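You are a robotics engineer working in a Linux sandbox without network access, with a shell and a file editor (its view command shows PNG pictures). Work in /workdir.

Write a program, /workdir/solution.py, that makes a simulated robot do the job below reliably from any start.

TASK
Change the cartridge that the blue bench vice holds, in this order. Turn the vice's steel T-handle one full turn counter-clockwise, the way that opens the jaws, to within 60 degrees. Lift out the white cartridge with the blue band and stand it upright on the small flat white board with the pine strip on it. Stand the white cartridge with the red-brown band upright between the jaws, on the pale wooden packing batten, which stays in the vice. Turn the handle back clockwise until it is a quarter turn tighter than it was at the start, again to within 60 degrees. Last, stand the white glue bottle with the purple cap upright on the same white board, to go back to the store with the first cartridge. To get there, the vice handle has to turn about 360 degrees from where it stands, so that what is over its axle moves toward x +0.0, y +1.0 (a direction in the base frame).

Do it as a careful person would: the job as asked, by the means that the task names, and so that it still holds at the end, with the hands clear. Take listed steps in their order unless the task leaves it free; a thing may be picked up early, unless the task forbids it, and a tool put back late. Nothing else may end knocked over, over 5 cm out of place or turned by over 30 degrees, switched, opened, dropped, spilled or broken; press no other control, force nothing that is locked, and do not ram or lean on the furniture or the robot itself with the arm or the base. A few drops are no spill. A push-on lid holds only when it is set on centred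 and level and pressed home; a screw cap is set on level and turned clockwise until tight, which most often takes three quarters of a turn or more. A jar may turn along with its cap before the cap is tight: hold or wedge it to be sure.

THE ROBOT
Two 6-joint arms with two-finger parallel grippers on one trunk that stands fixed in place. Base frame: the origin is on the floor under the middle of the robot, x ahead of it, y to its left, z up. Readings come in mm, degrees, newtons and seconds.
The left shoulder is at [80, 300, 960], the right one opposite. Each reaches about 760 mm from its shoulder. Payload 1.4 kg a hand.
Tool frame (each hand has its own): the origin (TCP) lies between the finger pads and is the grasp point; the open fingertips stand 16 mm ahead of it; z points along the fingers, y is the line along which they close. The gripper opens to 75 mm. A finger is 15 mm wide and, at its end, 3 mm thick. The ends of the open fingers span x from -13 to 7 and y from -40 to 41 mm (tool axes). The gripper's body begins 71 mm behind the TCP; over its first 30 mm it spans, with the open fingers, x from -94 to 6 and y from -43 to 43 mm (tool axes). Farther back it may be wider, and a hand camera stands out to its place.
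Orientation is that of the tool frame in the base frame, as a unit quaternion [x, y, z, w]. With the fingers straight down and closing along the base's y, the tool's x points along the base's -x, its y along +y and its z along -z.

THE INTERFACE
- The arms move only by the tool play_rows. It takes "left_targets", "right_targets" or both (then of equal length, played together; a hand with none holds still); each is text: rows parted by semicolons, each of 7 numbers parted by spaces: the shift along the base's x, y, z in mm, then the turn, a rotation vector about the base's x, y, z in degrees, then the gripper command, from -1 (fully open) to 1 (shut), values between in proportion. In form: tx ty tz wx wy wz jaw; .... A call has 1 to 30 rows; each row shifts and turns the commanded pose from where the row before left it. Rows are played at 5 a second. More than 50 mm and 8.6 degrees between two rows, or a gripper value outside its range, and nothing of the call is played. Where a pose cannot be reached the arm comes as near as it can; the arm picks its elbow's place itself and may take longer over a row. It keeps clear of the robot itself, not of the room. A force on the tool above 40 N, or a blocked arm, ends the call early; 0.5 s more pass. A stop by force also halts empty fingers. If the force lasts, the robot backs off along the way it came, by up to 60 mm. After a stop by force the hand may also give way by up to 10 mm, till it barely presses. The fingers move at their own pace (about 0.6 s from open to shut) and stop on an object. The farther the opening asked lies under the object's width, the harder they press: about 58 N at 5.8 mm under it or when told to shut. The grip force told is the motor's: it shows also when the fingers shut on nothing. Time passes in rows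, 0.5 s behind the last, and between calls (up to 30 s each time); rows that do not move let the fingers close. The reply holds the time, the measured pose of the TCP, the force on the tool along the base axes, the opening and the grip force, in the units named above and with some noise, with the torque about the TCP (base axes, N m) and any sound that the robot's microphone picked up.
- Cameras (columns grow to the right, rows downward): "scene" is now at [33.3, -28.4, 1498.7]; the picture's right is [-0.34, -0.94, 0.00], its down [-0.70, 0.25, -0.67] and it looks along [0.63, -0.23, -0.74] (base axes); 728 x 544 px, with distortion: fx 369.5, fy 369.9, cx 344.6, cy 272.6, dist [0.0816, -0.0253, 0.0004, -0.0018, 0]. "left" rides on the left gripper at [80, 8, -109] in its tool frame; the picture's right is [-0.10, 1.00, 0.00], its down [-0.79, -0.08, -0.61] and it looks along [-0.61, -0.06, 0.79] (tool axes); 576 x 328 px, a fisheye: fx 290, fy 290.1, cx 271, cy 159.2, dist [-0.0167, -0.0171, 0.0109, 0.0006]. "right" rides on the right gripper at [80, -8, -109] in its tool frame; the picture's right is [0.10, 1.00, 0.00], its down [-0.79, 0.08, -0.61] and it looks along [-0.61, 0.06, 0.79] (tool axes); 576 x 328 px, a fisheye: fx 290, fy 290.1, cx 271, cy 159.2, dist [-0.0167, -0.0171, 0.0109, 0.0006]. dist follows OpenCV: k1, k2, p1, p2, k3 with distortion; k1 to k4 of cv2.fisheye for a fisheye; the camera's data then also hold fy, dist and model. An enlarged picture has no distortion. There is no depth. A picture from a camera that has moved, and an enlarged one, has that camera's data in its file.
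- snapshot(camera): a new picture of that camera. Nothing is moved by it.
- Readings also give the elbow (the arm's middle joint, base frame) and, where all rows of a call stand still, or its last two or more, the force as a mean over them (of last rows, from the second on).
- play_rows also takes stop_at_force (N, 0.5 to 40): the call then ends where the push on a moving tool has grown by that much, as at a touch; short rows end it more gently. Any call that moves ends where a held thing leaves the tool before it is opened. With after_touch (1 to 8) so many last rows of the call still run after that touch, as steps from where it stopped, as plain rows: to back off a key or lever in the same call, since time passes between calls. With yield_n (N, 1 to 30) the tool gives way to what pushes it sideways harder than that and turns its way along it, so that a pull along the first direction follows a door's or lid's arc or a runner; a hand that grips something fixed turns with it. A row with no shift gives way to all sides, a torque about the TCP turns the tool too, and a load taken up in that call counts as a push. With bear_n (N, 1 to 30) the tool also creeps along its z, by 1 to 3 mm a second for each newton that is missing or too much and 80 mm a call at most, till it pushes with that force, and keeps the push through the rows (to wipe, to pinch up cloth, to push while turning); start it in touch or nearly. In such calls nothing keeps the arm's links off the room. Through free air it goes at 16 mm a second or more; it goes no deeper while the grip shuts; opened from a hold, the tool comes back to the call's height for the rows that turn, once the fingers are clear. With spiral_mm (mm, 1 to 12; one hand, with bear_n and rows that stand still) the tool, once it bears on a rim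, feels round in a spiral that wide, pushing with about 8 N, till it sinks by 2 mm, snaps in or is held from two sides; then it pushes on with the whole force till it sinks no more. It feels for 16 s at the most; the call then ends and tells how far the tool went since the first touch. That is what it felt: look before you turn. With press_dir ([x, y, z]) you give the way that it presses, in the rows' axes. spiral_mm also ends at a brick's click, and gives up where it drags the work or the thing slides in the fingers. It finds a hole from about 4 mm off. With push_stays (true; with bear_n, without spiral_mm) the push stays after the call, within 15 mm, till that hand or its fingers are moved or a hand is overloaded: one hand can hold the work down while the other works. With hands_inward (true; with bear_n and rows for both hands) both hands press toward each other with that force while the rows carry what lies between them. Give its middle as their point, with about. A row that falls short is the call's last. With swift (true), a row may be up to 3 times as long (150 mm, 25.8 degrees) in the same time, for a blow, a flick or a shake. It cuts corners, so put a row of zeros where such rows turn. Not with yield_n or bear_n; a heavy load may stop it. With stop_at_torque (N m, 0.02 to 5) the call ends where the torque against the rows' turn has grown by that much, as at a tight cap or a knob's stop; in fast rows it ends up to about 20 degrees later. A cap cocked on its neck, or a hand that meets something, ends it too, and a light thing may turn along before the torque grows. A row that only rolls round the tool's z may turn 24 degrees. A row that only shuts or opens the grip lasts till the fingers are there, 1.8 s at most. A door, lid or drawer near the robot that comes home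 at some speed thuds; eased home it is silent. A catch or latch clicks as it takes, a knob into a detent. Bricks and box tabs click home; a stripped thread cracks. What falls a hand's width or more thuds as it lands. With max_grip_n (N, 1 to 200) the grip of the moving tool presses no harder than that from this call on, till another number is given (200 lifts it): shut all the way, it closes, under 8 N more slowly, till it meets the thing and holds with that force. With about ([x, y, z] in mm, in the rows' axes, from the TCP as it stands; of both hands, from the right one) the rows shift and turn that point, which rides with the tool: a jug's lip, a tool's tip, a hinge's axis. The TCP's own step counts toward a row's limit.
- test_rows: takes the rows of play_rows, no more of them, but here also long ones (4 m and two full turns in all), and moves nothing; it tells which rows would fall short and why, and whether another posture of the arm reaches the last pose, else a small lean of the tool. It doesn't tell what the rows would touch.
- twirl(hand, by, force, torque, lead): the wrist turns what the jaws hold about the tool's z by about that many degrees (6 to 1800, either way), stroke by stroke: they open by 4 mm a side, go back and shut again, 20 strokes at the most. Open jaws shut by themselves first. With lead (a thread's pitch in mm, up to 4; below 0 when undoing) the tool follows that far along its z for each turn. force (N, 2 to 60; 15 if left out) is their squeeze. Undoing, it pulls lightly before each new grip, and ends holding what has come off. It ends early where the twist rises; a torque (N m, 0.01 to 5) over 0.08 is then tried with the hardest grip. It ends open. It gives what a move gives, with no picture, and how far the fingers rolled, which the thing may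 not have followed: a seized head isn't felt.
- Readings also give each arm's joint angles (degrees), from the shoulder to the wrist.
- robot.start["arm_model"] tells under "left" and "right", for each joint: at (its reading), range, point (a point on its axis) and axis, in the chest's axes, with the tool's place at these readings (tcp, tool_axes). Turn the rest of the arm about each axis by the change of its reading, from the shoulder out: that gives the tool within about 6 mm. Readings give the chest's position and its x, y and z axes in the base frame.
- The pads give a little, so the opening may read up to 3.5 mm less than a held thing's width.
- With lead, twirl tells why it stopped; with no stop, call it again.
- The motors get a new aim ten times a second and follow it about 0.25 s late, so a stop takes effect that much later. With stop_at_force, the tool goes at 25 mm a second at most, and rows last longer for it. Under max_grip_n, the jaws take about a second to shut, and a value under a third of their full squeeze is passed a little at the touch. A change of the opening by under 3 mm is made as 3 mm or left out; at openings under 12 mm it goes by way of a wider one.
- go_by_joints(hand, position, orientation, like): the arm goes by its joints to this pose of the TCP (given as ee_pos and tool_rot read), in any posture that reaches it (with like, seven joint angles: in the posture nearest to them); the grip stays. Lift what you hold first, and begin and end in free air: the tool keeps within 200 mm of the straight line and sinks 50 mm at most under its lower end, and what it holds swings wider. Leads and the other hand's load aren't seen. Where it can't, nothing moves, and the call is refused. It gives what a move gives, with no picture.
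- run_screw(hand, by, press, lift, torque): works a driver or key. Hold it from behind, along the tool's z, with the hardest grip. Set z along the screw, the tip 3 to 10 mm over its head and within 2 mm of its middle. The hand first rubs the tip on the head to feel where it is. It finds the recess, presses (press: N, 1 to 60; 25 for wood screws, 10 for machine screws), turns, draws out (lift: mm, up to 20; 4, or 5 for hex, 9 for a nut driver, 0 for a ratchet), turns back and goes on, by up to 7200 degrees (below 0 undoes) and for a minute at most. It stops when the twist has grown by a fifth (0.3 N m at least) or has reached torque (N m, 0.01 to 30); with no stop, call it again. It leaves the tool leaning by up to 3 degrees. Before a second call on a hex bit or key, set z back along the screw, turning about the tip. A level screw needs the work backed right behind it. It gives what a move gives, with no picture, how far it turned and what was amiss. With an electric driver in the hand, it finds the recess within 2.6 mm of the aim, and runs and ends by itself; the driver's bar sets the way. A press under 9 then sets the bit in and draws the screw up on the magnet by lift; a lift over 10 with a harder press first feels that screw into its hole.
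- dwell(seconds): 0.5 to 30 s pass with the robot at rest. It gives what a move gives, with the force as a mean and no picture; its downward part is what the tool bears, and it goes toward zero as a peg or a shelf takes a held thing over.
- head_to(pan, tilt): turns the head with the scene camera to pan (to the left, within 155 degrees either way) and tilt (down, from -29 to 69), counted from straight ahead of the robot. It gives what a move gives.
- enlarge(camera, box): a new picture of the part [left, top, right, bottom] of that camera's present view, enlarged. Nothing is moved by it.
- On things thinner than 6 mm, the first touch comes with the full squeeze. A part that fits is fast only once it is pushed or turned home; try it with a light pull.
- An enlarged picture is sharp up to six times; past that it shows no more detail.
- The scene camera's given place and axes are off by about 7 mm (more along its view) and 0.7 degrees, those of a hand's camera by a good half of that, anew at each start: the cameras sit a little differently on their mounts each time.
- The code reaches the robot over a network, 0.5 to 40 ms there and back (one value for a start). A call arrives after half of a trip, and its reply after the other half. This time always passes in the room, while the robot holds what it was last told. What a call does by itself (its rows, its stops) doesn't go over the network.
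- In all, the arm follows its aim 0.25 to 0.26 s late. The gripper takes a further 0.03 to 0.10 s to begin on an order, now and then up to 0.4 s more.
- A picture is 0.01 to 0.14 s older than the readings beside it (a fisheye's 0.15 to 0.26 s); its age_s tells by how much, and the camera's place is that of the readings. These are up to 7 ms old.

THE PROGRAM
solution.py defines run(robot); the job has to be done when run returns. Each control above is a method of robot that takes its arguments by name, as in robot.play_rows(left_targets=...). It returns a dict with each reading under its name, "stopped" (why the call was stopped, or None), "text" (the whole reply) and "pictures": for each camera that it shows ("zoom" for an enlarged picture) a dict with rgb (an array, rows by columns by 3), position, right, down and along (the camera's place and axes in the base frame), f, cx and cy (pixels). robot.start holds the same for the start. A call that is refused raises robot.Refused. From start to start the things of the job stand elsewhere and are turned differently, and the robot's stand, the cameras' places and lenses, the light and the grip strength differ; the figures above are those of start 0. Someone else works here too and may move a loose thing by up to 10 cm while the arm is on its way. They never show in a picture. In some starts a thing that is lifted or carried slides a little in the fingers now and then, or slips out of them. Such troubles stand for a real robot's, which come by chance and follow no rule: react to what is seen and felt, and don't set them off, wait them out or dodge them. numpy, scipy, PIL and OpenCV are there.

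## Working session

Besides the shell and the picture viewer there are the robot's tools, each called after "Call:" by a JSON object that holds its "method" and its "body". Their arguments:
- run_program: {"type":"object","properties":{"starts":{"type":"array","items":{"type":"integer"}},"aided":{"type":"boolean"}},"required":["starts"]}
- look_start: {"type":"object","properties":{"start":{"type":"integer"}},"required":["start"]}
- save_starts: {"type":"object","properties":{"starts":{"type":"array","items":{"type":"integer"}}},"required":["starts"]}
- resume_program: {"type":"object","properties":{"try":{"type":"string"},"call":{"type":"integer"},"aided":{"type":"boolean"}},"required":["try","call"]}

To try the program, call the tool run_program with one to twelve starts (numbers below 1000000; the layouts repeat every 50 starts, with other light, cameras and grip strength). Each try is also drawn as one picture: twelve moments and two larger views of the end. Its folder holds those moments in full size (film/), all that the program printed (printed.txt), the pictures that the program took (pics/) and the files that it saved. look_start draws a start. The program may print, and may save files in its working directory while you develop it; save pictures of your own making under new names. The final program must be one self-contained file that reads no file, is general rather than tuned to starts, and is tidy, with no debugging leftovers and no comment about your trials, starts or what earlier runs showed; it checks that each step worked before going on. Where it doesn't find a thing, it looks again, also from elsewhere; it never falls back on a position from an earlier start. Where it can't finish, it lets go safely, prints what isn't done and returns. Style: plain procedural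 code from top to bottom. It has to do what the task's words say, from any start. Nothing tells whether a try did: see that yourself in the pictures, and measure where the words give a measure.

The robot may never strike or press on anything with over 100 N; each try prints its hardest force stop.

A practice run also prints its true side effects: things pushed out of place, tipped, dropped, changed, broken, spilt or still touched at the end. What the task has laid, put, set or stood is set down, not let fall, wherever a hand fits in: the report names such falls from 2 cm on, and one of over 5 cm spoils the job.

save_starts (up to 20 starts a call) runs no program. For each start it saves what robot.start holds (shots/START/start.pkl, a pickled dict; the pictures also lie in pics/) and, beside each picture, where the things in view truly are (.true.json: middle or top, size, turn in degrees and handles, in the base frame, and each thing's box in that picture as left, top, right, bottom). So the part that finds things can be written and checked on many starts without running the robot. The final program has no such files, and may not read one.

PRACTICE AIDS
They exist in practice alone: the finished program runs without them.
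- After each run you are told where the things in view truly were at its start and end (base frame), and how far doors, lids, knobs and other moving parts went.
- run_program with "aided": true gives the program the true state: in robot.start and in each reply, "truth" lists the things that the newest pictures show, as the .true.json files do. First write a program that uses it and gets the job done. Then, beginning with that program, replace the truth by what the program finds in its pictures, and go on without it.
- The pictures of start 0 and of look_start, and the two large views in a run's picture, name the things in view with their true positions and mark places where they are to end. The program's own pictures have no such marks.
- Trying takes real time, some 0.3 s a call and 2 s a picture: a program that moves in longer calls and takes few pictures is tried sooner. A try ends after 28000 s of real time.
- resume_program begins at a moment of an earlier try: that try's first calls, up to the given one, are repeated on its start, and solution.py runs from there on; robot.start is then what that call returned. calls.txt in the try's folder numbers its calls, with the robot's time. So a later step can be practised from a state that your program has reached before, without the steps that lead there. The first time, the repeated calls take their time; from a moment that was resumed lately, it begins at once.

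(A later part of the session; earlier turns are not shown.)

```bash
cd /workdir && cat parts/80_steps.py
```

```text
# ---------------------------------------------------------------- moving a thing

def held_foot(job, hand, hold):
    tcp, rot = pose(job, hand)
    return tcp + rot @ hold[0]


def grip(job, hand, name):
    """Shuts the fingers on a standing thing, anew while that turns it straighter between them."""
    width = set_jaws(job, hand, 0.0)
    for _ in range(4):
        if not holds(job, hand, name) or width < LOOSE[name]["widths"][0] + 1.5:
            break
        set_jaws(job, hand, min(width + 12, FULL_OPENING))
        before, width = width, set_jaws(job, hand, 0.0)
        note('  again', before, width) #DEBUG
        if width > before - 0.5:
            break
    return holds(job, hand, name)


def take(job, name, option):
    """Grips a standing thing, led by the hand's camera; returns the hold, or None if that fails."""
    hand, foot, size = option["hand"], job["foot"][name], LOOSE[name]
    tcp, rot = holding_pose(planned_hold(name, option["pitch"]), foot, option["yaw"])
    out, error = way_out(option["yaw"], option["slope"]), np.zeros(6)
    ready = tcp + out + 20 * UP * (joint_room(solve_joints(hand, tcp + out + 20 * UP, rot)) > 0)
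    job["jaw"][hand] = FULL_OPENING
    travel(job, hand, solve_joints(hand, ready, rot), obstacles(job, hand))
    settle_at(job, hand, ready, rot, 6.0)
    if thing_has_moved(job, name):
        return None
    for doubt, share in ((1.0, 0.7), (0.4, 0.0)):
        seen = see_by_hand(job, hand, name, lambda angle: placed(thing_model(name), foot, turn(2, job["bottle yaw"] + angle)),
                           error, doubt)
        if seen is None:
            break
        error = seen[0]
        job["offset"][hand] = error[:3]
        goal = tcp + error[:3] + share * out, spin(error[3:] * [1, 1, 0]) @ rot
        if move_to(job, hand, *goal):
            break
        settle_at(job, hand, *goal, 3.0)
    else:
        if grip(job, hand, name):
            note('  gripped', opening(job, hand), joints(job, hand), option["yaw"], job["bottle yaw"]) #DEBUG
            now, held = pose(job, hand)
            pinch = held.T @ (foot + error[:3] + size["grip"] * UP - now) * [1, 0, 1]
            return pinch - size["grip"] * held.T @ UP, turn(2, -option["yaw"]) @ held
        set_jaws(job, hand, FULL_OPENING)
    move_to(job, hand, tcp + error[:3] + out, rot)
    return None


def bring(job, hand, hold, foot, yaw, within=3.0):
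    """Takes a held thing straight to a place; tells whether it got there."""
    tcp, rot = holding_pose(hold, foot, yaw)
    move_to(job, hand, tcp, rot, SLOW)
    settle_at(job, hand, tcp, rot, within)
    note('   off', held_foot(job, hand, hold) - foot) #DEBUG
    return np.linalg.norm(held_foot(job, hand, hold) - foot) < 12


def lift(job, hand, name, hold, foot, yaw):
    """Takes over the weight of the gripped thing and raises its foot to a place; tells whether it got there."""
    job["push"][hand] = (hold[0] + LOOSE[name]["middle"] * hold[1].T @ UP, job["push"][hand][1])
    leg = straight(hand, pose(job, hand), holding_pose(hold, foot, yaw))
    if not np.isnan(leg).any():
        follow(job, hand, [np.array([leg[0]] * 6), leg], (14.0, 2.0), LOOSE[name]["weight"] * UP)
    settle_at(job, hand, *holding_pose(hold, foot, yaw), 7.0)
    note('   lifted', held_foot(job, hand, hold) - foot) #DEBUG
    return np.linalg.norm(held_foot(job, hand, hold) - foot) < 15


def lower_until_standing(job, hand, weight, most):
    """Lets the weight of the held thing down on what lies under it, at most so far down; tells whether it came to stand."""
    (point, force), lowest = job["push"][hand], pose(job, hand)[0][2] - most
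    for _ in range(7):
        q, height = joints(job, hand), pose(job, hand)[0][2]
        if height < lowest:
            break
        step = -0.6 * weight * UP
        free_fall = height - link_frames(hand, q + joint_lead(hand, q, point, step))[3][0][2]
        force = force + step
        follow(job, hand, [np.array([q] * 6)], (4.0, 1.0), force)
        note('   lower', free_fall, height - pose(job, hand)[0][2], force[2]) #DEBUG
        if force[2] < 0 and height - pose(job, hand)[0][2] < 0.2 * free_fall:
            return True
    return False


def set_down(job, hand, name, hold, feet, yaw, sight):
    """Takes a held thing from feet[-1] down to feet[0]; tells whether it stands there, or else backs out with it.

    The height at which it touches sets the hand's offset right, along the line of sight if the thing was seen."""
    offset, number = job["offset"][hand], len(feet) - 1
    while number > 0 and bring(job, hand, hold, feet[number] + offset, yaw):
        number -= 1
    for tolerance in (6.0, 9.0, 12.0) if number == 0 else ():
        bring(job, hand, hold, feet[0] + offset + 4 * UP, yaw)
        standing = lower_until_standing(job, hand, LOOSE[name]["weight"], 30.0)
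        miss = held_foot(job, hand, hold) - feet[0] - offset
        note('   stands off', miss) #DEBUG
        if standing and np.linalg.norm(miss) < tolerance:
            job["offset"][hand] = offset
            return True
        trusted = standing and (sight is not None or abs(offset[2] + miss[2] - job["offset"][hand][2]) < 13)
        offset = offset + trusted * miss[2] * (UP if sight is None or name == "red" else sight)
        lift(job, hand, name, hold, feet[1] + offset, yaw)
        if not trusted:
            break
    for foot in feet[number + 1:]:
        bring(job, hand, hold, foot + offset, yaw)
    return False


def held_yaw(job, hand, hold):
    return heading((pose(job, hand)[1] @ hold[1].T)[:, 0])


def let_go(job, hand, name, hold, slope):
    """Opens the fingers and draws them back from a thing."""
    yaw = held_yaw(job, hand, hold)
    job["foot"][name] = held_foot(job, hand, hold) - job["offset"][hand]
    job["foot"][name][2] = level_under(job, job["foot"][name])
    job["push"][hand] = (np.zeros(3), np.zeros(3))
    set_jaws(job, hand, FULL_OPENING)
    move_to(job, hand, pose(job, hand)[0] + way_out(yaw, slope), turn(2, yaw) @ hold[1])


def plan_carry(job, hand, name, hold, start, places):
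    """Feet, yaw, slope and route for the first of the places to which the held thing can be taken, or None."""
    offset = job["offset"][hand]
    for feet in places:
        merit, yaw, slope = put_stance(job, hand, name, hold, feet, offset)
        if np.isfinite(merit):
            legs = carry_route(hand, name, hold, start + np.append(offset, 0), np.append(feet[-1] + offset, yaw),
                               obstacles(job, hand, (name,), offset))
            if legs is not None:
                return feet, yaw, slope, legs
    return None


def carry(job, name, option, hold):
    """Takes the gripped thing to its goal and lets go of it there; if it won't stand there, where it came from."""
    hand, slope, feet = option["hand"], option["slope"], lift_feet(job["foot"].pop(name))
    home, standing = goal_feet(job, "red", 1) if name == "blue" else feet, True
    spots = sorted(spots_for(name), key=lambda spot: abs(spot - option["spot"]))
    start, job["load"] = np.append(feet[-1], option["yaw"]), name
    try:
        for attempt in range(6):
            places = [goal_feet(job, name, spot) for spot in spots if attempt < 4] + [home] * (not standing)
            plan = plan_carry(job, hand, name, hold, start, places)
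            if plan is None:
                break
            standing = False
            if not lift(job, hand, name, hold, start[:3] + job["offset"][hand], start[3]):
                continue
            feet, yaw, slope, legs = plan
            note(' carry', name, feet[0], yaw, slope, len(legs)) #DEBUG
            if not follow(job, hand, legs, CALM) and bring(job, hand, hold, feet[-1] + job["offset"][hand], yaw, 5.0):
                if name != "bottle":
                    hold = see_slide(job, hand, name, hold, option["pitch"])
                else: act(job, "snapshot", camera=hand) #DEBUG
                note('hover', name, hand, hold, held_foot(job, hand, hold)) #DEBUG
                sight = see_held(job, hand, name, held_foot(job, hand, hold), yaw)
                if name == "red" or not board_has_moved(job):
                    standing = set_down(job, hand, name, hold, feet, yaw, sight)
                    if standing:
                        break
                    spots = spots[1:] + spots[:1]
            start = np.append(held_foot(job, hand, hold) - job["offset"][hand], held_yaw(job, hand, hold))
            start[2] = max(start[2], feet[-1][2])
    except Slipped:
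        print(f"The {TITLE[name]} has slipped out of the fingers.")
        standing = opening(job, hand) < 8
    job["load"] = None
    if not standing:
        lower_until_standing(job, hand, LOOSE[name]["weight"], 100.0)
    let_go(job, hand, name, hold, slope)


def in_place(job, name):
    """Whether a thing was last seen standing where the job wants it."""
    frame, reach = (job["vice"], (12, 65)) if name == "red" else (job["board"], (88, 138))
    return name in job["foot"] and lies_within(frame, job["foot"][name], reach)


def move_thing(job, name):
    """Moves a thing till it is seen standing at its goal."""
    failed = []
    for _ in range(6):
        survey(job)
        if name not in job["foot"]:
            raise Trouble(f"the {TITLE[name]} isn't seen standing anywhere")
        if in_place(job, name):
            return
        option = choose_option(job, name, failed[1:])
        note(name, option) #DEBUG
        failed.append((option["hand"], option["pitch"]))
        hold = take(job, name, option)
        if hold is not None:
            carry(job, name, option, hold)
        park(job, option["hand"])
    raise Trouble(f"the {TITLE[name]} doesn't get to its place")


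# ---------------------------------------------------------------- the job

def check_places(job, names):
    """Looks at the things once more, and takes back to the board what doesn't stand on it any longer."""
    if not in_place(job, "red"):
        raise Trouble(f"the {TITLE['red']} isn't seen between the jaws")
    for name in names:
        if not in_place(job, name):
            move_thing(job, name)


def withdraw(job, hand):
    """Lets a hand set down and let go of what it holds, and takes it out of the way where there is a clear way."""
    job["load"] = None
    try:
        if job["jaw"][hand] == 0 and opening(job, hand) > 8:
            if opening(job, hand) > 30:
                lower_until_standing(job, hand, CARTRIDGE["weight"], 100.0)
            job["push"][hand] = (np.zeros(3), np.zeros(3))
            set_jaws(job, hand, FULL_OPENING)
            tcp, rot = pose(job, hand)
            move_to(job, hand, tcp - KNOB_BACK_OFF * rot[:, 2], rot)
        if "board" in job:
            park(job, hand)
    except (Trouble, job["robot"].Refused) as trouble:
        print(f"The {hand} arm stays where it is, as {trouble}.")


STEPS = [("opening the vice by a full turn", turn_handle, 360.0),
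         ("standing the blue-band cartridge on the board", move_thing, "blue"),
         ("standing the red-band cartridge between the jaws", move_thing, "red"),
         ("closing the vice a quarter turn tighter than it was", turn_handle, -90.0),
         ("standing the glue bottle on the board", move_thing, "bottle"),
         ("making sure that all still stands in its place", check_places, ("blue", "bottle"))]


def run(robot):
    job = {"robot": robot, "reading": robot.start, "foot": {}, "load": None, "bottle yaw": 0.0, "crank force": 7.0,
           "middle": turn(2, robot.start["head pan, tilt"][0]) @ [550.0, 0.0, 900.0],
           "jaw": {hand: FULL_OPENING for hand in SIDE}, "push": {hand: (np.zeros(3), np.zeros(3)) for hand in SIDE},
           "offset": {hand: np.zeros(3) for hand in SIDE}, "handle error": {hand: np.zeros(6) for hand in SIDE}}
    job["mount"] = {"scene": np.zeros(3), **{hand: see_mount(job, hand) for hand in SIDE}}
    left_to_do = list(STEPS)
    try:
        clear_arms(job)
        find_vice(job)
        survey(job)
        while left_to_do:
            _, step, argument = left_to_do[0]
            step(job, argument)
            left_to_do.pop(0)
    except (Trouble, robot.Refused) as trouble:
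        print(f"Stopped, as {trouble}. Not done: {', '.join(title for title, _, _ in left_to_do)}.")
        for hand in SIDE:
            withdraw(job, hand)
```

```bash
cd /workdir && cat parts/10_kin.py parts/20_plan.py parts/30_move.py
```

```text
import cv2
import numpy as np
from scipy.spatial import ConvexHull
from scipy.sparse.csgraph import dijkstra
from scipy.spatial.transform import Rotation

UP = np.array([0.0, 0.0, 1.0])


class Trouble(Exception):
    """A step can't be finished."""


class Slipped(Exception):
    """What a hand was carrying has left its fingers."""


# ---------------------------------------------------------------- arm geometry
# Joint vectors are (base yaw, shoulder, elbow, wrist pitch, wrist yaw, roll) in degrees,
# with the same signs for both arms. Lengths are in mm.

SIDE = {"left": 1, "right": -1}
OTHER = {"left": "right", "right": "left"}
UPPER_ARM, WRIST_LINK = 264.0, 74.0
FOREARM = np.array([-60.0, 0.0, 245.0])
HAND = np.array([44.0, 0.0, 166.3])
JOINT_LOW = np.array([-145.0, -88.0, 22.0, -88.0, -88.0, -118.0])
JOINT_HIGH = np.array([145.0, 118.0, 175.0, 88.0, 88.0, 118.0])
JOINT_SPRING = np.radians([80.0, 80.0, 80.0, 10.0, 10.0, 10.0])  # N m a degree
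FULL_OPENING = 75.0


def turn(axis, degrees):
    """Rotation matrix (or a stack of them) about axis 0, 1 or 2."""
    a = np.radians(degrees)
    i, j = (axis + 1) % 3, (axis + 2) % 3
    rot = np.zeros(np.shape(a) + (3, 3))
    rot[..., axis, axis] = 1
    rot[..., i, i] = rot[..., j, j] = np.cos(a)
    rot[..., j, i] = np.sin(a)
    rot[..., i, j] = -np.sin(a)
    return rot


def spin(vector):
    return Rotation.from_rotvec(vector, degrees=True).as_matrix()


def spin_between(a, b):
    """Rotation vector in degrees that takes orientation a to b."""
    return Rotation.from_matrix(b @ np.swapaxes(a, -1, -2)).as_rotvec(degrees=True)


def unit(v):
    return v / np.maximum(np.linalg.norm(v, axis=-1, keepdims=True), 1e-9)


def wrap(degrees, period=360.0):
    return (degrees + period / 2) % period - period / 2


def heading(v):
    return np.degrees(np.arctan2(v[1], v[0]))


def aim(yaw, pitch):
    """Tool orientation that points along yaw, pitch below the level, and closes level."""
    return turn(2, yaw) @ turn(1, 90.0 + pitch)


def arm_base(hand):
    return np.array([60.0, 300.0 * SIDE[hand], 960.0])


def link_frames(hand, q):
    """(origin, rotation) of upper arm, forearm, wrist and tool, for one or many joint vectors."""
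    q = np.asarray(q, float)
    base = turn(2, q[..., 0])
    shoulder = arm_base(hand) + 20.0 * base[..., 0]
    upper = base @ turn(1, q[..., 1])
    elbow = shoulder + UPPER_ARM * upper[..., 2]
    fore = upper @ turn(1, q[..., 2])
    wrist = elbow + fore @ FOREARM
    link = fore @ turn(1, q[..., 3])
    tool = link @ turn(0, -q[..., 4]) @ turn(2, q[..., 5])
    tcp = wrist + WRIST_LINK * link[..., 2] + tool @ HAND
    return [(shoulder, upper), (elbow, fore), (wrist, link), (tcp, tool)]


def solve_joints(hand, tcp, rot):
    """Joint vectors for one or many tool poses; nan where the pose is out of reach."""
    d = tcp - rot @ HAND - arm_base(hand)
    yaw = np.degrees(np.arctan2(d[..., 1], d[..., 0]))
    m = turn(2, -yaw) @ rot
    side = np.degrees(np.arcsin(np.clip(m[..., 1, 2], -1, 1)))
    tip = np.degrees(np.arctan2(m[..., 0, 2], m[..., 2, 2]))
    rest = turn(0, side) @ turn(1, -tip) @ m
    roll = np.degrees(np.arctan2(rest[..., 1, 0], rest[..., 0, 0]))
    out = np.hypot(d[..., 0], d[..., 1]) - 20.0 - WRIST_LINK * np.sin(np.radians(tip))
    rise = d[..., 2] - WRIST_LINK * np.cos(np.radians(tip))
    fore = np.linalg.norm(FOREARM)
    c = (out ** 2 + rise ** 2 - UPPER_ARM ** 2 - fore ** 2) / (2 * UPPER_ARM * fore)
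    bend = np.arccos(np.where(np.abs(c) < 1, c, np.nan))
    elbow = np.degrees(bend + np.arctan2(-FOREARM[0], FOREARM[2]))
    shoulder = np.degrees(np.arctan2(out, rise) - np.arctan2(fore * np.sin(bend), UPPER_ARM + fore * np.cos(bend)))
    return np.stack([yaw, shoulder, elbow, wrap(tip - shoulder - elbow), side, roll], -1)


def joint_room(q):
    """Degrees left to the nearest joint limit; negative when out of reach."""
    return np.nan_to_num(np.minimum(q - JOINT_LOW, JOINT_HIGH - q), nan=-90.0).min(-1)


def joint_lead(hand, q, point, force):
    """Degrees by which the soft joints must be sent ahead to exert a force (N) at a point of the tool."""
    (shoulder, upper), (elbow, _), (wrist, link), (tcp, tool) = link_frames(hand, q)
    centre, across = tcp - tool @ HAND, upper[..., 1]
    axles = [(arm_base(hand), UP), (shoulder, across), (elbow, across), (wrist, across),
             (centre, -link[..., 0]), (centre, tool[..., 2])]
    torques = [np.sum(axis * np.cross(tcp + tool @ point - on_axle, force), -1) for on_axle, axis in axles]
    return np.stack(torques, -1) / 1000 / JOINT_SPRING


# ---------------------------------------------------------------- clearance and paths
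# An obstacle is ("box", middle, rotation, half sizes) or ("rod", end, other end, radius).

# The arm as balls: (link, x, y, z, radius) in the frames of link_frames.
ARM_BALLS = [(0, 0, 0, 120, 45), (0, 0, 0, 190, 45), (0, 0, 0, 264, 55),
             (1, -45, 0, 40, 50), (1, -60, 0, 100, 38), (1, -60, 0, 150, 35), (1, -60, 0, 200, 35), (1, -60, 0, 245, 42),
             (2, -55, 0, 35, 35), (2, -62, 0, 74, 42), (2, 0, 0, 35, 36), (2, 0, 0, 74, 36),
             (3, -44, 0, -135, 32), (3, -44, 0, -105, 32), (3, -80, 0, -100, 24),
             (3, -74, 26, -84, 22), (3, -74, -26, -84, 22), (3, -44, 26, -84, 20), (3, -44, -26, -84, 20),
             (3, -12, 26, -82, 20), (3, -12, -26, -82, 20),
             (3, 5, 0, -125, 12), (3, 30, 0, -123, 12), (3, 55, 0, -121, 12), (3, 86, 0, -117, 24)]
# One finger as balls: (x, distance outside its pad, z, radius).
FINGER_BALLS = [(-3, 2, 9, 8), (-6, 4, -8, 11), (-3, 8, -30, 12), (-27, 7, -28, 12),
                (0, 12, -52, 14), (-28, 12, -58, 15), (-55, 12, -58, 15), (-78, 12, -62, 15)]
STAND = np.array([[-70.0, -435.0, 0.0], [160.0, 435.0, 856.0]])
OWN_BODY = [("box", STAND.mean(0), np.eye(3), (STAND[1] - STAND[0]) / 2),
            ("rod", np.array([0.0, 0.0, 850.0]), np.array([0.0, 0.0, 1520.0]), 60.0)]


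def arm_balls(hand, q, opening, load=()):
    """Centres (n, balls, 3), radii and link numbers; load holds (x, y, z, radius) in the tool frame."""
    fingers = [(3, x, side * (opening / 2 + y), z, r) for x, y, z, r in FINGER_BALLS for side in (1, -1)]
    table = np.array(ARM_BALLS + fingers + [(3, *ball) for ball in load], float)
    frames = link_frames(hand, np.atleast_2d(q))
    centres = [origin[:, None] + table[table[:, 0] == k, 1:4] @ np.swapaxes(rot, 1, 2)
               for k, (origin, rot) in enumerate(frames)]
    return np.concatenate(centres, 1), table[:, 4], table[:, 0]


def distance_to(obstacle, points):
    kind, a, b, size = obstacle
    if kind == "box":
        over = np.abs((points - a) @ b) - size
        return np.linalg.norm(np.maximum(over, 0), axis=-1) + np.minimum(over.max(-1), 0)
    along = np.clip(np.sum((points - a) * (b - a), -1) / np.sum((b - a) ** 2, -1), 0, 1)
    return np.linalg.norm(points - a - along[..., None] * (b - a), axis=-1) - size


def clearance(hand, q, obstacles, opening, load=()):
    """Least distance between the arm and the obstacles or its own body, for each joint vector."""
    q = np.atleast_2d(q)
    centres, radii, links = arm_balls(hand, np.nan_to_num(q), opening, load)
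    least = np.full(len(q), 200.0)
    for obstacle in list(obstacles) + OWN_BODY:
        least = np.minimum(least, (distance_to(obstacle, centres) - radii).min(1))
    tool, tool_radii = centres[:, links == 3], radii[links == 3]
    foot = ("rod", arm_base(hand) - 100 * UP, arm_base(hand) + 10 * UP, 52.0)
    least = np.minimum(least, (distance_to(foot, tool) - tool_radii).min(1))
    for k in range(3):
        least = np.minimum(least, (np.linalg.norm(tool - centres[:, k:k + 1], axis=-1) - tool_radii - radii[k]).min(1))
    return least


def blend(a, b, step):
    """Evenly spaced vectors from a to b, at most step apart in each part."""
    return np.linspace(a, b, int(np.ceil(np.max(np.abs(b - a) / step))) + 2)


def find_route(start, goal, samples, step, room, margin):
    """Corners of a short route over sample states, on which room(states) stays above the margin.

    Near its two ends the route needs no more room than the ends themselves have."""
    end_room = room(np.array([start, goal])) - 2.0
    nodes = np.vstack([start, goal, samples[room(samples) > margin + 5]])
    lengths = np.linalg.norm((nodes[:, None] - nodes[None]) / step, axis=-1) + 8.0
    clear = set()
    for _ in range(1500):
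        before = dijkstra(lengths, indices=1, return_predecessors=True)[1]
        if before[0] < 0:
            break
        route = [0]
        while route[-1] != 1:
            route.append(before[route[-1]])
        for a, b in zip(route, route[1:]):
            if (a, b) not in clear:
                states = blend(nodes[a], nodes[b], step)
                away = np.linalg.norm((states[:, None] - nodes[None, :2]) / step, axis=-1)
                need = np.minimum(margin, (end_room + 1.5 * np.maximum(away - 2, 0)).min(1))
                if np.any(room(states) < need):
                    lengths[a, b] = lengths[b, a] = 0
                    break
                clear.add((a, b))
        else:
            return nodes[route]
    return None


def joint_route(hand, start, goal, obstacles, opening):
    """Legs of joint vectors that take the empty hand from start to goal, or None."""
    step = np.array([1.2, 1.2, 1.5, 2.5, 3.0, 4.0])
    rng = np.random.default_rng(1)
    for margin, spread in ((35.0, 1.0), (22.0, 1.5), (12.0, 2.0)):
        samples = start + rng.uniform(0, 1, (260, 1)).round(0) * (goal - start) * rng.uniform(0.4, 1, (260, 1))
        samples += rng.normal(size=(260, 6)) * rng.uniform(0.2, spread, (260, 1)) * [18, 22, 22, 22, 15, 15]
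        samples = np.clip(samples, JOINT_LOW + 5, JOINT_HIGH - 5)
        corners = find_route(start, goal, samples, step, lambda q: clearance(hand, q, obstacles, opening), margin)
        if corners is not None:
            return [blend(a, b, step) for a, b in zip(corners, corners[1:])]
    return None


# ---------------------------------------------------------------- moving
# The job is a dict: the robot, its last readings, each hand's jaw command and what is known of the things.

BRISK, CALM, SLOW = (42.0, 7.5), (24.0, 4.5), (9.0, 2.0)  # mm and degrees a row


def act(job, control, **arguments):
    reply = getattr(job["robot"], control)(**arguments)
    if "time_s" in reply:
        job["reading"] = reply
    return reply


def joints(job, hand):
    j, side = job["reading"][hand + "_joint angles"], SIDE[hand]
    return np.array([-side * j[0], j[1], j[3], j[4], side * (j[5] - 90), -side * j[6]])


def pose(job, hand):
    reading = job["reading"]
    return np.array(reading[hand + "_ee_pos"]), Rotation.from_quat(reading[hand + "_tool_rot"]).as_matrix()


def opening(job, hand):
    return job["reading"][hand + "_gripper_width"]


def holds(job, hand, name):
    least, greatest = LOOSE[name]["widths"]
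    return least - 6 < opening(job, hand) < greatest + 4


def play(job, hand, rows):
    """Plays rows of shift and turn with the hand's jaw command; tells why it was stopped, or None."""
    jaw = 1 - 2 * job["jaw"][hand] / FULL_OPENING
    for first in range(0, len(rows), 30):
        text = "; ".join(" ".join(f"{x:.3f}" for x in (*row, jaw)) for row in rows[first:first + 30])
        stopped = act(job, "play_rows", **{hand + "_targets": text})["stopped"]
        if stopped:
            return stopped
    return None


def set_jaws(job, hand, width):
    job["jaw"][hand] = width
    play(job, hand, np.zeros((3, 6)))
    return opening(job, hand)


def rows_along(tcps, rots, speed):
    """Rows that follow a finely sampled leg of tool poses, easing in and out."""
    steps = np.hstack([np.diff(tcps, axis=0), spin_between(rots[:-1], rots[1:])])
    cost = np.maximum(np.linalg.norm(steps[:, :3], axis=1) / speed[0], np.linalg.norm(steps[:, 3:], axis=1) / speed[1])
    covered = np.concatenate([[0], np.cumsum(cost + 1e-9)])
    count = int(np.ceil(covered[-1] + 1.3))
    share = np.minimum(np.minimum(np.arange(1, count + 1), np.arange(count, 0, -1)) * 0.4 + 0.15, 1.0)
    at = np.interp(np.concatenate([[0], np.cumsum(share)]) / share.sum() * covered[-1], covered, np.arange(len(covered)))
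    index = np.minimum(at.astype(int), len(steps) - 1)
    part = (at - index)[:, None] * steps[index]
    tcps, rots = tcps[index] + part[:, :3], spin(part[:, 3:]) @ rots[index]
    return np.hstack([np.diff(tcps, axis=0), spin_between(rots[:-1], rots[1:])])


def follow(job, hand, legs, speed, force=None):
    """Plays legs of joint vectors, leading the joints by what the hand's force bends them.

    A new force takes over from the old one along the first leg. A carrying move ends with a nudge up and back,
    which takes up the joints' friction."""
    point, old = job["push"][hand]
    new = old if force is None else force
    job["push"][hand] = (point, new)
    rows = []
    for leg in legs:
        led = leg + joint_lead(hand, leg, point, np.linspace(old, new, len(leg)))
        rows.append(rows_along(*link_frames(hand, led)[3], speed))
        old = new
    if job["load"] and force is None:
        rows.append(np.outer([10.0, -10.0], np.append(UP, np.zeros(3))))
    stopped = play(job, hand, np.vstack(rows + [np.zeros((1, 6))]))
    if job["load"] and not holds(job, hand, job["load"]):
        raise Slipped
    return stopped


def straight(hand, start, goal):
    """Joint vectors on the straight way between two tool poses."""
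    swing = spin_between(start[1], goal[1])
    count = int(max(np.linalg.norm(goal[0] - start[0]) / 8, np.linalg.norm(swing) / 2)) + 3
    share = np.linspace(0, 1, count)[:, None]
    return solve_joints(hand, start[0] + share * (goal[0] - start[0]), spin(share * swing) @ start[1])


def move_to(job, hand, tcp, rot, speed=CALM, force=None):
    leg = straight(hand, pose(job, hand), (tcp, rot))
    return "out of reach" if np.isnan(leg).any() else follow(job, hand, [leg], speed, force)


def settle_at(job, hand, tcp, rot, within=2.0):
    """Takes out what the soft joints fall short by, but doesn't keep pushing down or sideways against something."""
    added = np.zeros(3)
    for _ in range(4):
        now, now_rot = pose(job, hand)
        there = np.linalg.norm(tcp - now) < within and np.linalg.norm(spin_between(now_rot, rot)) < 1.2
        if there or np.linalg.norm(np.minimum(added, [np.inf, np.inf, 0])) > 30:
            break
        added += 0.8 * (tcp - now)
        move_to(job, hand, now + 0.8 * (tcp - now), spin(0.7 * spin_between(now_rot, rot)) @ now_rot)


def travel(job, hand, goal, obstacles):
    """Takes the empty hand round the obstacles to a joint vector."""
    for _ in range(3):
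        width = max(opening(job, hand), job["jaw"][hand])
        legs = joint_route(hand, joints(job, hand), goal, obstacles, width) if joint_room(goal) > -5 else None
        if legs is None:
            raise Trouble(f"no clear way for the {hand} arm")
        follow(job, hand, legs, BRISK)
        if np.abs(joints(job, hand) - goal).max() < 8:
            return
    raise Trouble(f"the {hand} arm doesn't get where it should")


def rise_clear(job, hand):
    """Lifts a hand above all things on the bench, staying over the spot that it covers now."""
    middle = np.array([-44.0, 0.0, -85.0])
    tcp, rot = pose(job, hand)
    centre, yaw, pitch, leg = tcp + rot @ middle, heading(-rot[:, 0]), 0.0, [joints(job, hand)]
    for height in np.arange(centre[2] + 6, 1235, 6):
        while pitch < 90:
            tipped = spin(-pitch * turn(2, yaw)[:, 1]) @ rot
            q = solve_joints(hand, np.array([*centre[:2], height]) - tipped @ middle, tipped)
            if joint_room(q) > 4:
                leg.append(q)
                break
            pitch += 0.5
    job["jaw"][hand] = 0.0
    follow(job, hand, [np.array(leg)], CALM)
```

```bash
cd /workdir && cat parts/40_world.py parts/62_models.py parts/70_handle.py
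```

```text
# ---------------------------------------------------------------- the things of the job
# The vice's frame lies on the floor under the middle of the slot: x along the screw toward the bench, y along the jaws.
# The board's frame lies on the floor under its middle: x across the strip, away from the vice, y along the strip.

BENCH_TOP, BOARD_TOP, BATTEN_TOP = 860.0, 877.0, 823.0
HUB = np.array([-186.0, 0.0, 777.0])
KNOB_RADIUS, SCREW_LEAD = 82.0, 4.0
# For each loose thing: its height and radius, how high it is gripped, its least and greatest width there, where that
# lies in the tool frame, the pitches at which the hand can take it, its weight (N) and how high that acts.
CARTRIDGE = dict(height=235.0, radius=24.0, grip=172.0, widths=(45.0, 48.0), pinch=np.array([-6.0, 0.0, -12.0]),
                 pitches=(0.0, 8.0, 16.0, 24.0, 32.0, 40.0), weight=4.0, middle=110.0)
BOTTLE = dict(height=175.0, radius=33.0, grip=76.0, widths=(41.0, 68.0), pinch=np.array([-6.0, 0.0, 0.0]),
              pitches=(16.0, 22.0, 28.0, 34.0), weight=3.3, middle=60.0)
LOOSE = {"blue": CARTRIDGE, "red": CARTRIDGE, "bottle": BOTTLE}
PARKED = {hand: np.array([108.0 * SIDE[hand], 12.0, 85.0, 45.0, 0.0, 0.0]) for hand in SIDE}
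WORK_SPACE = ("box", np.array([900.0, 0.0, 550.0]), np.eye(3), np.array([650.0, 900.0, 550.0]))
TITLE = {"blue": "blue-band cartridge", "red": "red-band cartridge", "bottle": "glue bottle"}


def block(frame, low, high):
    low, high = np.array(low, float), np.array(high, float)
    return ("box", frame[0] + frame[1] @ ((low + high) / 2), frame[1], (high - low) / 2)


def lies_within(frame, point, half_sizes):
    return bool(np.all(np.abs((point - frame[0]) @ frame[1])[:2] < half_sizes))


def level_under(job, point):
    if lies_within(job["vice"], point, (30, 130)):
        return BATTEN_TOP
    return BOARD_TOP if lies_within(job["board"], point, (100, 150)) else BENCH_TOP


def knob_at(frame, angle):
    """A knob of the T-handle; the angle counts from the top, the way that opens the jaws."""
    return frame[0] + (HUB + turn(0, -np.asarray(angle, float)) @ (KNOB_RADIUS * UP)) @ frame[1].T


def thing_rods(name, foot):
    radius, height = LOOSE[name]["radius"], LOOSE[name]["height"]
    if name == "bottle":
        return [("rod", foot + 15 * UP, foot + 95 * UP, radius), ("rod", foot, foot + (height - 8) * UP, 13.0)]
    return [("rod", foot + 12 * UP, foot + (height - 26) * UP, radius)]


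def obstacles(job, hand, without=(), offset=np.zeros(3)):
    """All that a hand has to keep off; the offset is how far things seem shifted by its readings."""
    vice, board = [(origin + offset, rot) for origin, rot in (job["vice"], job["board"])]
    found = [block((offset, np.eye(3)), *STAND),
             block(vice, (38, -380, 0), (2000, 700, BENCH_TOP)),
             block(vice, (-118, -90, 750), (-54, 90, 806)),
             block(vice, (-58, -90, 760), (38, 90, BENCH_TOP)),
             block(vice, (-27, -130, 760), (38, 130, BATTEN_TOP)),
             block(board, (-100, -150, 0), (100, 150, BOARD_TOP)),
             block(board, (-22, -110, 0), (22, 110, BOARD_TOP + 18)),
             block(board, (-100, -360, 0), (300, -150, 970)),
             block(board, (120, -500, 0), (1500, 500, 1060))]
    if "handle" not in without:
        found.append(("rod", knob_at(vice, job["handle"]), knob_at(vice, job["handle"] + 180), 14.0))
        found.append(("rod", vice[0] + vice[1] @ HUB, vice[0] + HUB[2] * UP, 14.0))
    for name, foot in job["foot"].items():
        if name not in without:
            found += thing_rods(name, foot + offset)
    centres, radii, _ = arm_balls(OTHER[hand], PARKED[OTHER[hand]], FULL_OPENING)
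    return found + [("rod", centres[0, a], centres[0, b], 55.0) for a, b in ((0, 2), (3, 7), (7, 12))]


def park(job, hand):
    travel(job, hand, PARKED[hand], obstacles(job, hand, offset=job["offset"][hand]))
    job["offset"][hand] = np.zeros(3)


def clear_arms(job):
    """Takes both arms out of the camera's way, high over whatever is on the bench."""
    for hand in SIDE:
        rise_clear(job, hand)
        travel(job, hand, PARKED[hand], [WORK_SPACE])

# ---------------------------------------------------------------- what the things look like

def vice_model(angle):
    """The vice in its own frame, with the handle at an angle; the last four solids are the handle's bar and knobs."""
    along_screw, along_bar = turn(1, 90.0).T, turn(0, -angle).T
    bar, knob = lathe((13, 5.5), (77.5, 5.5)), lathe((77.5, 5.5), (80.5, 10.5), (85, 10.5), (90.5, 5))
    handle = [(lathe((-12.5, 15), (12.5, 15)) @ along_screw, STEEL), (lathe((12.5, 7), (132.5, 7)) @ along_screw, BLACK)]
    handle += [((corners * [1, 1, side]) @ along_bar, STEEL) for side in (1, -1) for corners in (bar, knob)]
    jaw = [(slab((-53.5, -89.5, 760), (-32.5, 89.5, 860), 3), VICE_BLUE), (slab((-32.5, -90, 793), (-23, 90, 860)), PINE)]
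    jaw += [(lathe((-104, 7.5), (-53.5, 7.5)) @ along_screw + [0, 65.5 * side, 785.5], STEEL) for side in (1, -1)]
    fixed = [(slab((24.5, -89.5, 790), (38.5, 89.5, 860)), VICE_BLUE), (slab((-22, -130, 793), (23, 130, BATTEN_TOP)), PINE),
             (slab((-115.5, -84.5, 755.5), (-97.5, 84.5, 805.5), 3), VICE_BLUE)]
    return fixed + placed(jaw + placed(handle, HUB), np.array([-SCREW_LEAD * angle / 360, 0, 0]))


def board_model():
    return [(slab((-100, -150, BENCH_TOP), (100, 150, BOARD_TOP)), WHITE),
            (slab((-22, -110, BOARD_TOP), (22, 110, BOARD_TOP + 18)), PINE)]


def thing_model(name):
    """A loose thing with its foot at the origin; the bottle's long side lies along x."""
    if name == "bottle":
        ring = lathe((0, 1))
        body = [np.sign(ring) * np.abs(ring) ** 0.6 * [a, b, 0] + z * UP
                for z, a, b in ((0, 30.5, 19), (4.5, 32.5, 20.5), (95, 32.5, 20.5), (108, 25, 16.5))]
        return [(np.vstack(body + [lathe((131, 12))]), WHITE), (lathe((131.5, 14.5), (147, 14.5)), PURPLE),
                (lathe((147, 7.5), (175, 3)), PURPLE)]
    band = BAND_BLUE if name == "blue" else BAND_RED
    return [(lathe((0, 24.3), (146.5, 24.3)), WHITE), (lathe((146.5, 24.3), (204.2, 24.3)), band),
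            (lathe((204.2, 24.3), (215, 24.3), (221.2, 8)), WHITE), (lathe((221.2, 7.8), (235, 7.8)), WHITE)]


def finger_model(width):
    """The fingers in the tool frame."""
    tip, middle, root = slab((-8, 0.3, 16), (5, 2.2, 16)), slab((-28, 0.3, -15), (6, 8.6, -15)), slab((-63, 0.3, -52), (6.5, 24.5, -52))
    return [((np.vstack(sections) + [0, width / 2, 0]) * [1, side, 1], BLACK)
            for side in (1, -1) for sections in ((tip, middle), (middle, root))]


def palm_model(front):
    return [(slab((-94, -80, -100), (14, 80, front)), None)]


def arm_model(hand, q):
    """The arm up to the gripper's body, as solids that hide things."""
    centres, radii, links = arm_balls(hand, q, 0.0)
    groups = [links == 0, links == 1, links == 2]
    groups += [np.isin(np.arange(len(links)), [k for k, ball in enumerate(ARM_BALLS) if ball[0] == 3 and side * ball[1] > 0])
               for side in (1, -1)]
    ball = slab((-1, -1, -1), (1, 1, 1), 0.6)
    return [((centres[0, group, None] + radii[group, None, None] * ball).reshape(-1, 3), None) for group in groups]

# ---------------------------------------------------------------- the handle
# The fingers pinch one knob from both sides of the bar's plane, so that it turns in them like a crank pin.

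KNOB_PINCH = np.array([-7.0, 0.0, -4.0])
KNOB_OPENING, KNOB_BACK_OFF = 50.0, 65.0
ANGLE_STEP, MOST_CRANK_FORCE = 5.0, 24.0
AXIAL_PUSHES = (0.0, 3.0, 6.0)  # N along the screw, to send the soft joints past the robot's own stand


def crank_joints(hand, frame, angles, rot, back_off=0.0):
    return solve_joints(hand, knob_at(frame, angles) - rot @ (KNOB_PINCH + back_off * UP), rot)


def crank_force(frame, angles, force, axial):
    return force * unit(knob_at(frame, angles + 1) - knob_at(frame, angles - 1)) + axial * frame[1][:, 0]


def sent_room(hand, q, force):
    """Room from the robot's own body and the joints' ends in the pose to which the arm is sent to exert a force."""
    led = q + joint_lead(hand, q, KNOB_PINCH, force)
    return np.minimum(clearance(hand, led, [], 22.0), 25 + 2.5 * joint_room(led))


def stroke_room(job, hand, rot, angles):
    """Least room that the hand has on a stroke from each of the knob angles to each later one."""
    offset, force = job["handle error"][hand][:3], np.sign(angles[1] - angles[0]) * (job["crank force"] + 3)
    vice = (job["vice"][0] + offset, job["vice"][1])
    hub, screw = vice[0] + vice[1] @ HUB, vice[1][:, 0]
    blockers = obstacles(job, hand, ("handle",), offset) + [("rod", hub - 4 * screw, hub + 4 * screw, 17.0),
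                                                            ("rod", hub, hub + 100 * screw, 8.0),
                                                            ("rod", hub, knob_at(vice, angles + 180)[:, None], 10.0)]
    q, away = crank_joints(hand, vice, angles, rot), crank_joints(hand, vice, angles, rot, KNOB_BACK_OFF)
    sent = np.max([sent_room(hand, q, crank_force(vice, angles, force, axial)) for axial in AXIAL_PUSHES], 0)
    turning = np.min([clearance(hand, q, blockers, 22.0), 2.5 * joint_room(q), sent + 4], 0)
    leaving = np.min([clearance(hand, q, blockers, KNOB_OPENING) + 4, clearance(hand, away, blockers, KNOB_OPENING),
                      4 * joint_room(away) + 6], 0)
    later = np.triu(np.ones((len(angles), len(angles)), bool))
    return np.minimum(np.minimum.accumulate(np.where(later, turning, np.inf), 1), np.minimum.outer(leaving, leaving))


def plan_stroke(job, remaining, shunned):
    """Hand, lean, orientation, start and end angle of the first of the roomiest strokes that make up the remaining turn.

    Shunned are hands and leans that have just failed."""
    sign, half_turn = np.sign(remaining), int(180 / ANGLE_STEP)
    count = max(int(round(abs(remaining) / ANGLE_STEP)), 1)
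    first = sign * (sign * job["handle"] % ANGLE_STEP - 180)
    angles = first + sign * np.arange(0, 360, ANGLE_STEP)
    phase = int(round(sign * (job["handle"] - first) / ANGLE_STEP))
    stances = [(hand, lean, aim(heading(job["vice"][1][:, 0]) + facing, 90.0 + lean))
               for hand in SIDE for facing in (-90, 90) for lean in range(-72, 73, 8)]
    stances = [stance for stance in stances if joint_room(crank_joints(stance[0], job["vice"], angles, stance[2])).max() > 4]
    rooms = np.array([stroke_room(job, hand, rot, angles) for hand, _, rot in stances]).reshape(-1, len(angles), len(angles))
    costs = np.where(rooms > -2, 60 + 0.6 * np.maximum(28 - rooms, 0) ** 2, np.inf)
    costs += np.reshape([0.4 * abs(lean) + 100 * ((hand, lean) in shunned) for hand, lean, _ in stances], (-1, 1, 1))
    cheapest = costs.min(0, initial=np.inf)
    to_go, best = np.zeros(count + 1), None
    for done in range(count - 1, -1, -1):
        to_go[done], best = min((cheapest[a, b] + to_go[done + b - a], (a, b))
                                for a in range((phase + done) % half_turn, len(angles), half_turn)
                                for b in range(a + 1, min(len(angles), a + count - done + 1)))
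    if np.isinf(to_go[0]):
        raise Trouble("no hand can follow the handle round")
    return *stances[costs[:, best[0], best[1]].argmin()], angles[best[0]], angles[best[1]]


def crank(job, hand, start, end):
    """Carries the pinched knob round from one angle toward another, with as much force as that takes."""
    sign = np.sign(end - start)
    tcp, rot = pose(job, hand)
    frame = (job["vice"][0] + tcp + rot @ KNOB_PINCH - knob_at(job["vice"], start), job["vice"][1])

    def send(begin, goal, force):
        leg = crank_joints(hand, frame, np.linspace(begin, goal, 8), rot)
        forces = [crank_force(frame, goal, sign * force, axial) for axial in AXIAL_PUSHES]
        roomy = max(forces, key=lambda pushed: min(sent_room(hand, leg[-1], pushed)[0], 18))
        return "out of reach" if np.isnan(leg).any() else follow(job, hand, [leg], (14.0, 3.0), roomy)

    job["push"][hand] = (KNOB_PINCH, np.zeros(3))
    sent, now, force, enough, stalls, stopped = start, start, 0.8 * job["crank force"], [], 0, None
    while sign * (end - now) > 4 and stalls < 2 and not stopped:
        goal = now + sign * min(24.0 if enough else 12.0, abs(end - now))
        stopped = send(sent, goal, force)
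        if opening(job, hand) < 8:
            stopped = "the knob has slipped out"
            break
        tcp, held = pose(job, hand)
        arm = (tcp + held @ KNOB_PINCH - frame[0]) @ frame[1] - HUB
        reached = goal + wrap(np.degrees(np.arctan2(arm[1], arm[2])) - goal)
        most = min(np.median(enough) + 14, MOST_CRANK_FORCE) if enough else MOST_CRANK_FORCE
        if sign * (reached - now) > 8:
            enough.append(force)
        stalls = stalls + 1 if sign * (reached - now) < 3 and force >= most else 0
        lead = joint_lead(hand, joints(job, hand), KNOB_PINCH, crank_force(frame, goal, 1.0, 0.0))
        mm_per_newton = 1000 * np.radians(lead) @ (lead * JOINT_SPRING)
        force = np.clip(force + 0.8 * sign * np.radians(goal - reached) * KNOB_RADIUS / mm_per_newton, 0, most)
        job["handle"] += reached - now
        sent, now = goal, reached
        note('   crank',round(goal),round(reached,1),'f',round(force,1),'r',round(np.hypot(arm[1],arm[2]),1),'u',round(arm[0],1),job["push"][hand][1]@frame[1][:,0]) #DEBUG
    if stopped:
        job["push"][hand] = (KNOB_PINCH, np.zeros(3))
    else:
        send(sent, now, 0.0)
    job["crank force"] = np.median(enough) if enough else job["crank force"]
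    return not stopped and not stalls


def pinch_pose(job, angle, rot, error, back_off):
    """The pose by a hand's readings in which it pinches a knob, or stands back from that."""
    knob = knob_at(job["vice"], angle) - SCREW_LEAD * job["handle"] / 360 * job["vice"][1][:, 0]
    rot = spin(error[3:]) @ rot
    return knob + error[:3] - rot @ (KNOB_PINCH + back_off * UP), rot


def stroke(job, hand, rot, start, end):
    """Pinches the knob at one angle and cranks it to another; tells whether that went smoothly."""
    error, thought, smooth = job["handle error"][hand], job["handle"], False
    job["jaw"][hand], job["offset"][hand] = KNOB_OPENING, error[:3]
    ready = pinch_pose(job, start, rot, error, KNOB_BACK_OFF)
    if joint_room(solve_joints(hand, *ready)) < 0:
        ready = pinch_pose(job, start, rot, error * [1, 1, 1, 0, 0, 0], KNOB_BACK_OFF)
    travel(job, hand, solve_joints(hand, *ready), obstacles(job, hand, offset=error[:3]))
    settle_at(job, hand, *ready, 5.0)
    seen = see_by_hand(job, hand, "vice", lambda angle: placed(vice_model(thought + angle), *job["vice"]), error, 1.0)
    if seen is None:
        return False
    error, correction = seen[0], np.clip(seen[1], -8, 8)
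    job["handle error"][hand], job["offset"][hand] = error, error[:3]
    job["handle"], start = thought + correction, start + correction
    move_to(job, hand, *pinch_pose(job, start, rot, error, 0.7 * KNOB_BACK_OFF))
    if not move_to(job, hand, *pinch_pose(job, start, rot, error, 0.0)):
        settle_at(job, hand, *pinch_pose(job, start, rot, error, 0.0), 3.0)
        if 14 < set_jaws(job, hand, 0.0) < 24:
            note('  pinched', opening(job, hand), joints(job, hand)) #DEBUG
            smooth = crank(job, hand, start, end + correction * (abs(end - start) < 15))
        set_jaws(job, hand, KNOB_OPENING)
    tcp, rot = pose(job, hand)
    move_to(job, hand, tcp - KNOB_BACK_OFF * rot[:, 2], rot, force=np.zeros(3))
    return smooth


def turn_handle(job, by):
    """Turns the handle till it is seen at an angle from its start, counted the way that opens the jaws."""
    target, busy, shunned = job["handle at first"] + by, None, []
    for _ in range(40):
        before = job["handle"]
        there = abs(target - before) < (20 if len(shunned) < 2 else 45)
        if there and busy is None:
            return
        if len(shunned) > 4:
            break
        if not there:
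            hand, lean, rot, start, end = plan_stroke(job, target - before, shunned)
            if busy not in (None, hand):
                park(job, busy)
            busy = hand
            note('stroke', hand, lean, start, end, before) #DEBUG
            if stroke(job, hand, rot, start, end):
                shunned = []
                continue
        park(job, busy)
        busy = None
        see_handle(job)
        if not there:
            shunned = shunned + [(hand, lean)] if abs(job["handle"] - before) < 15 else []
    raise Trouble("the handle doesn't get to its angle")
```

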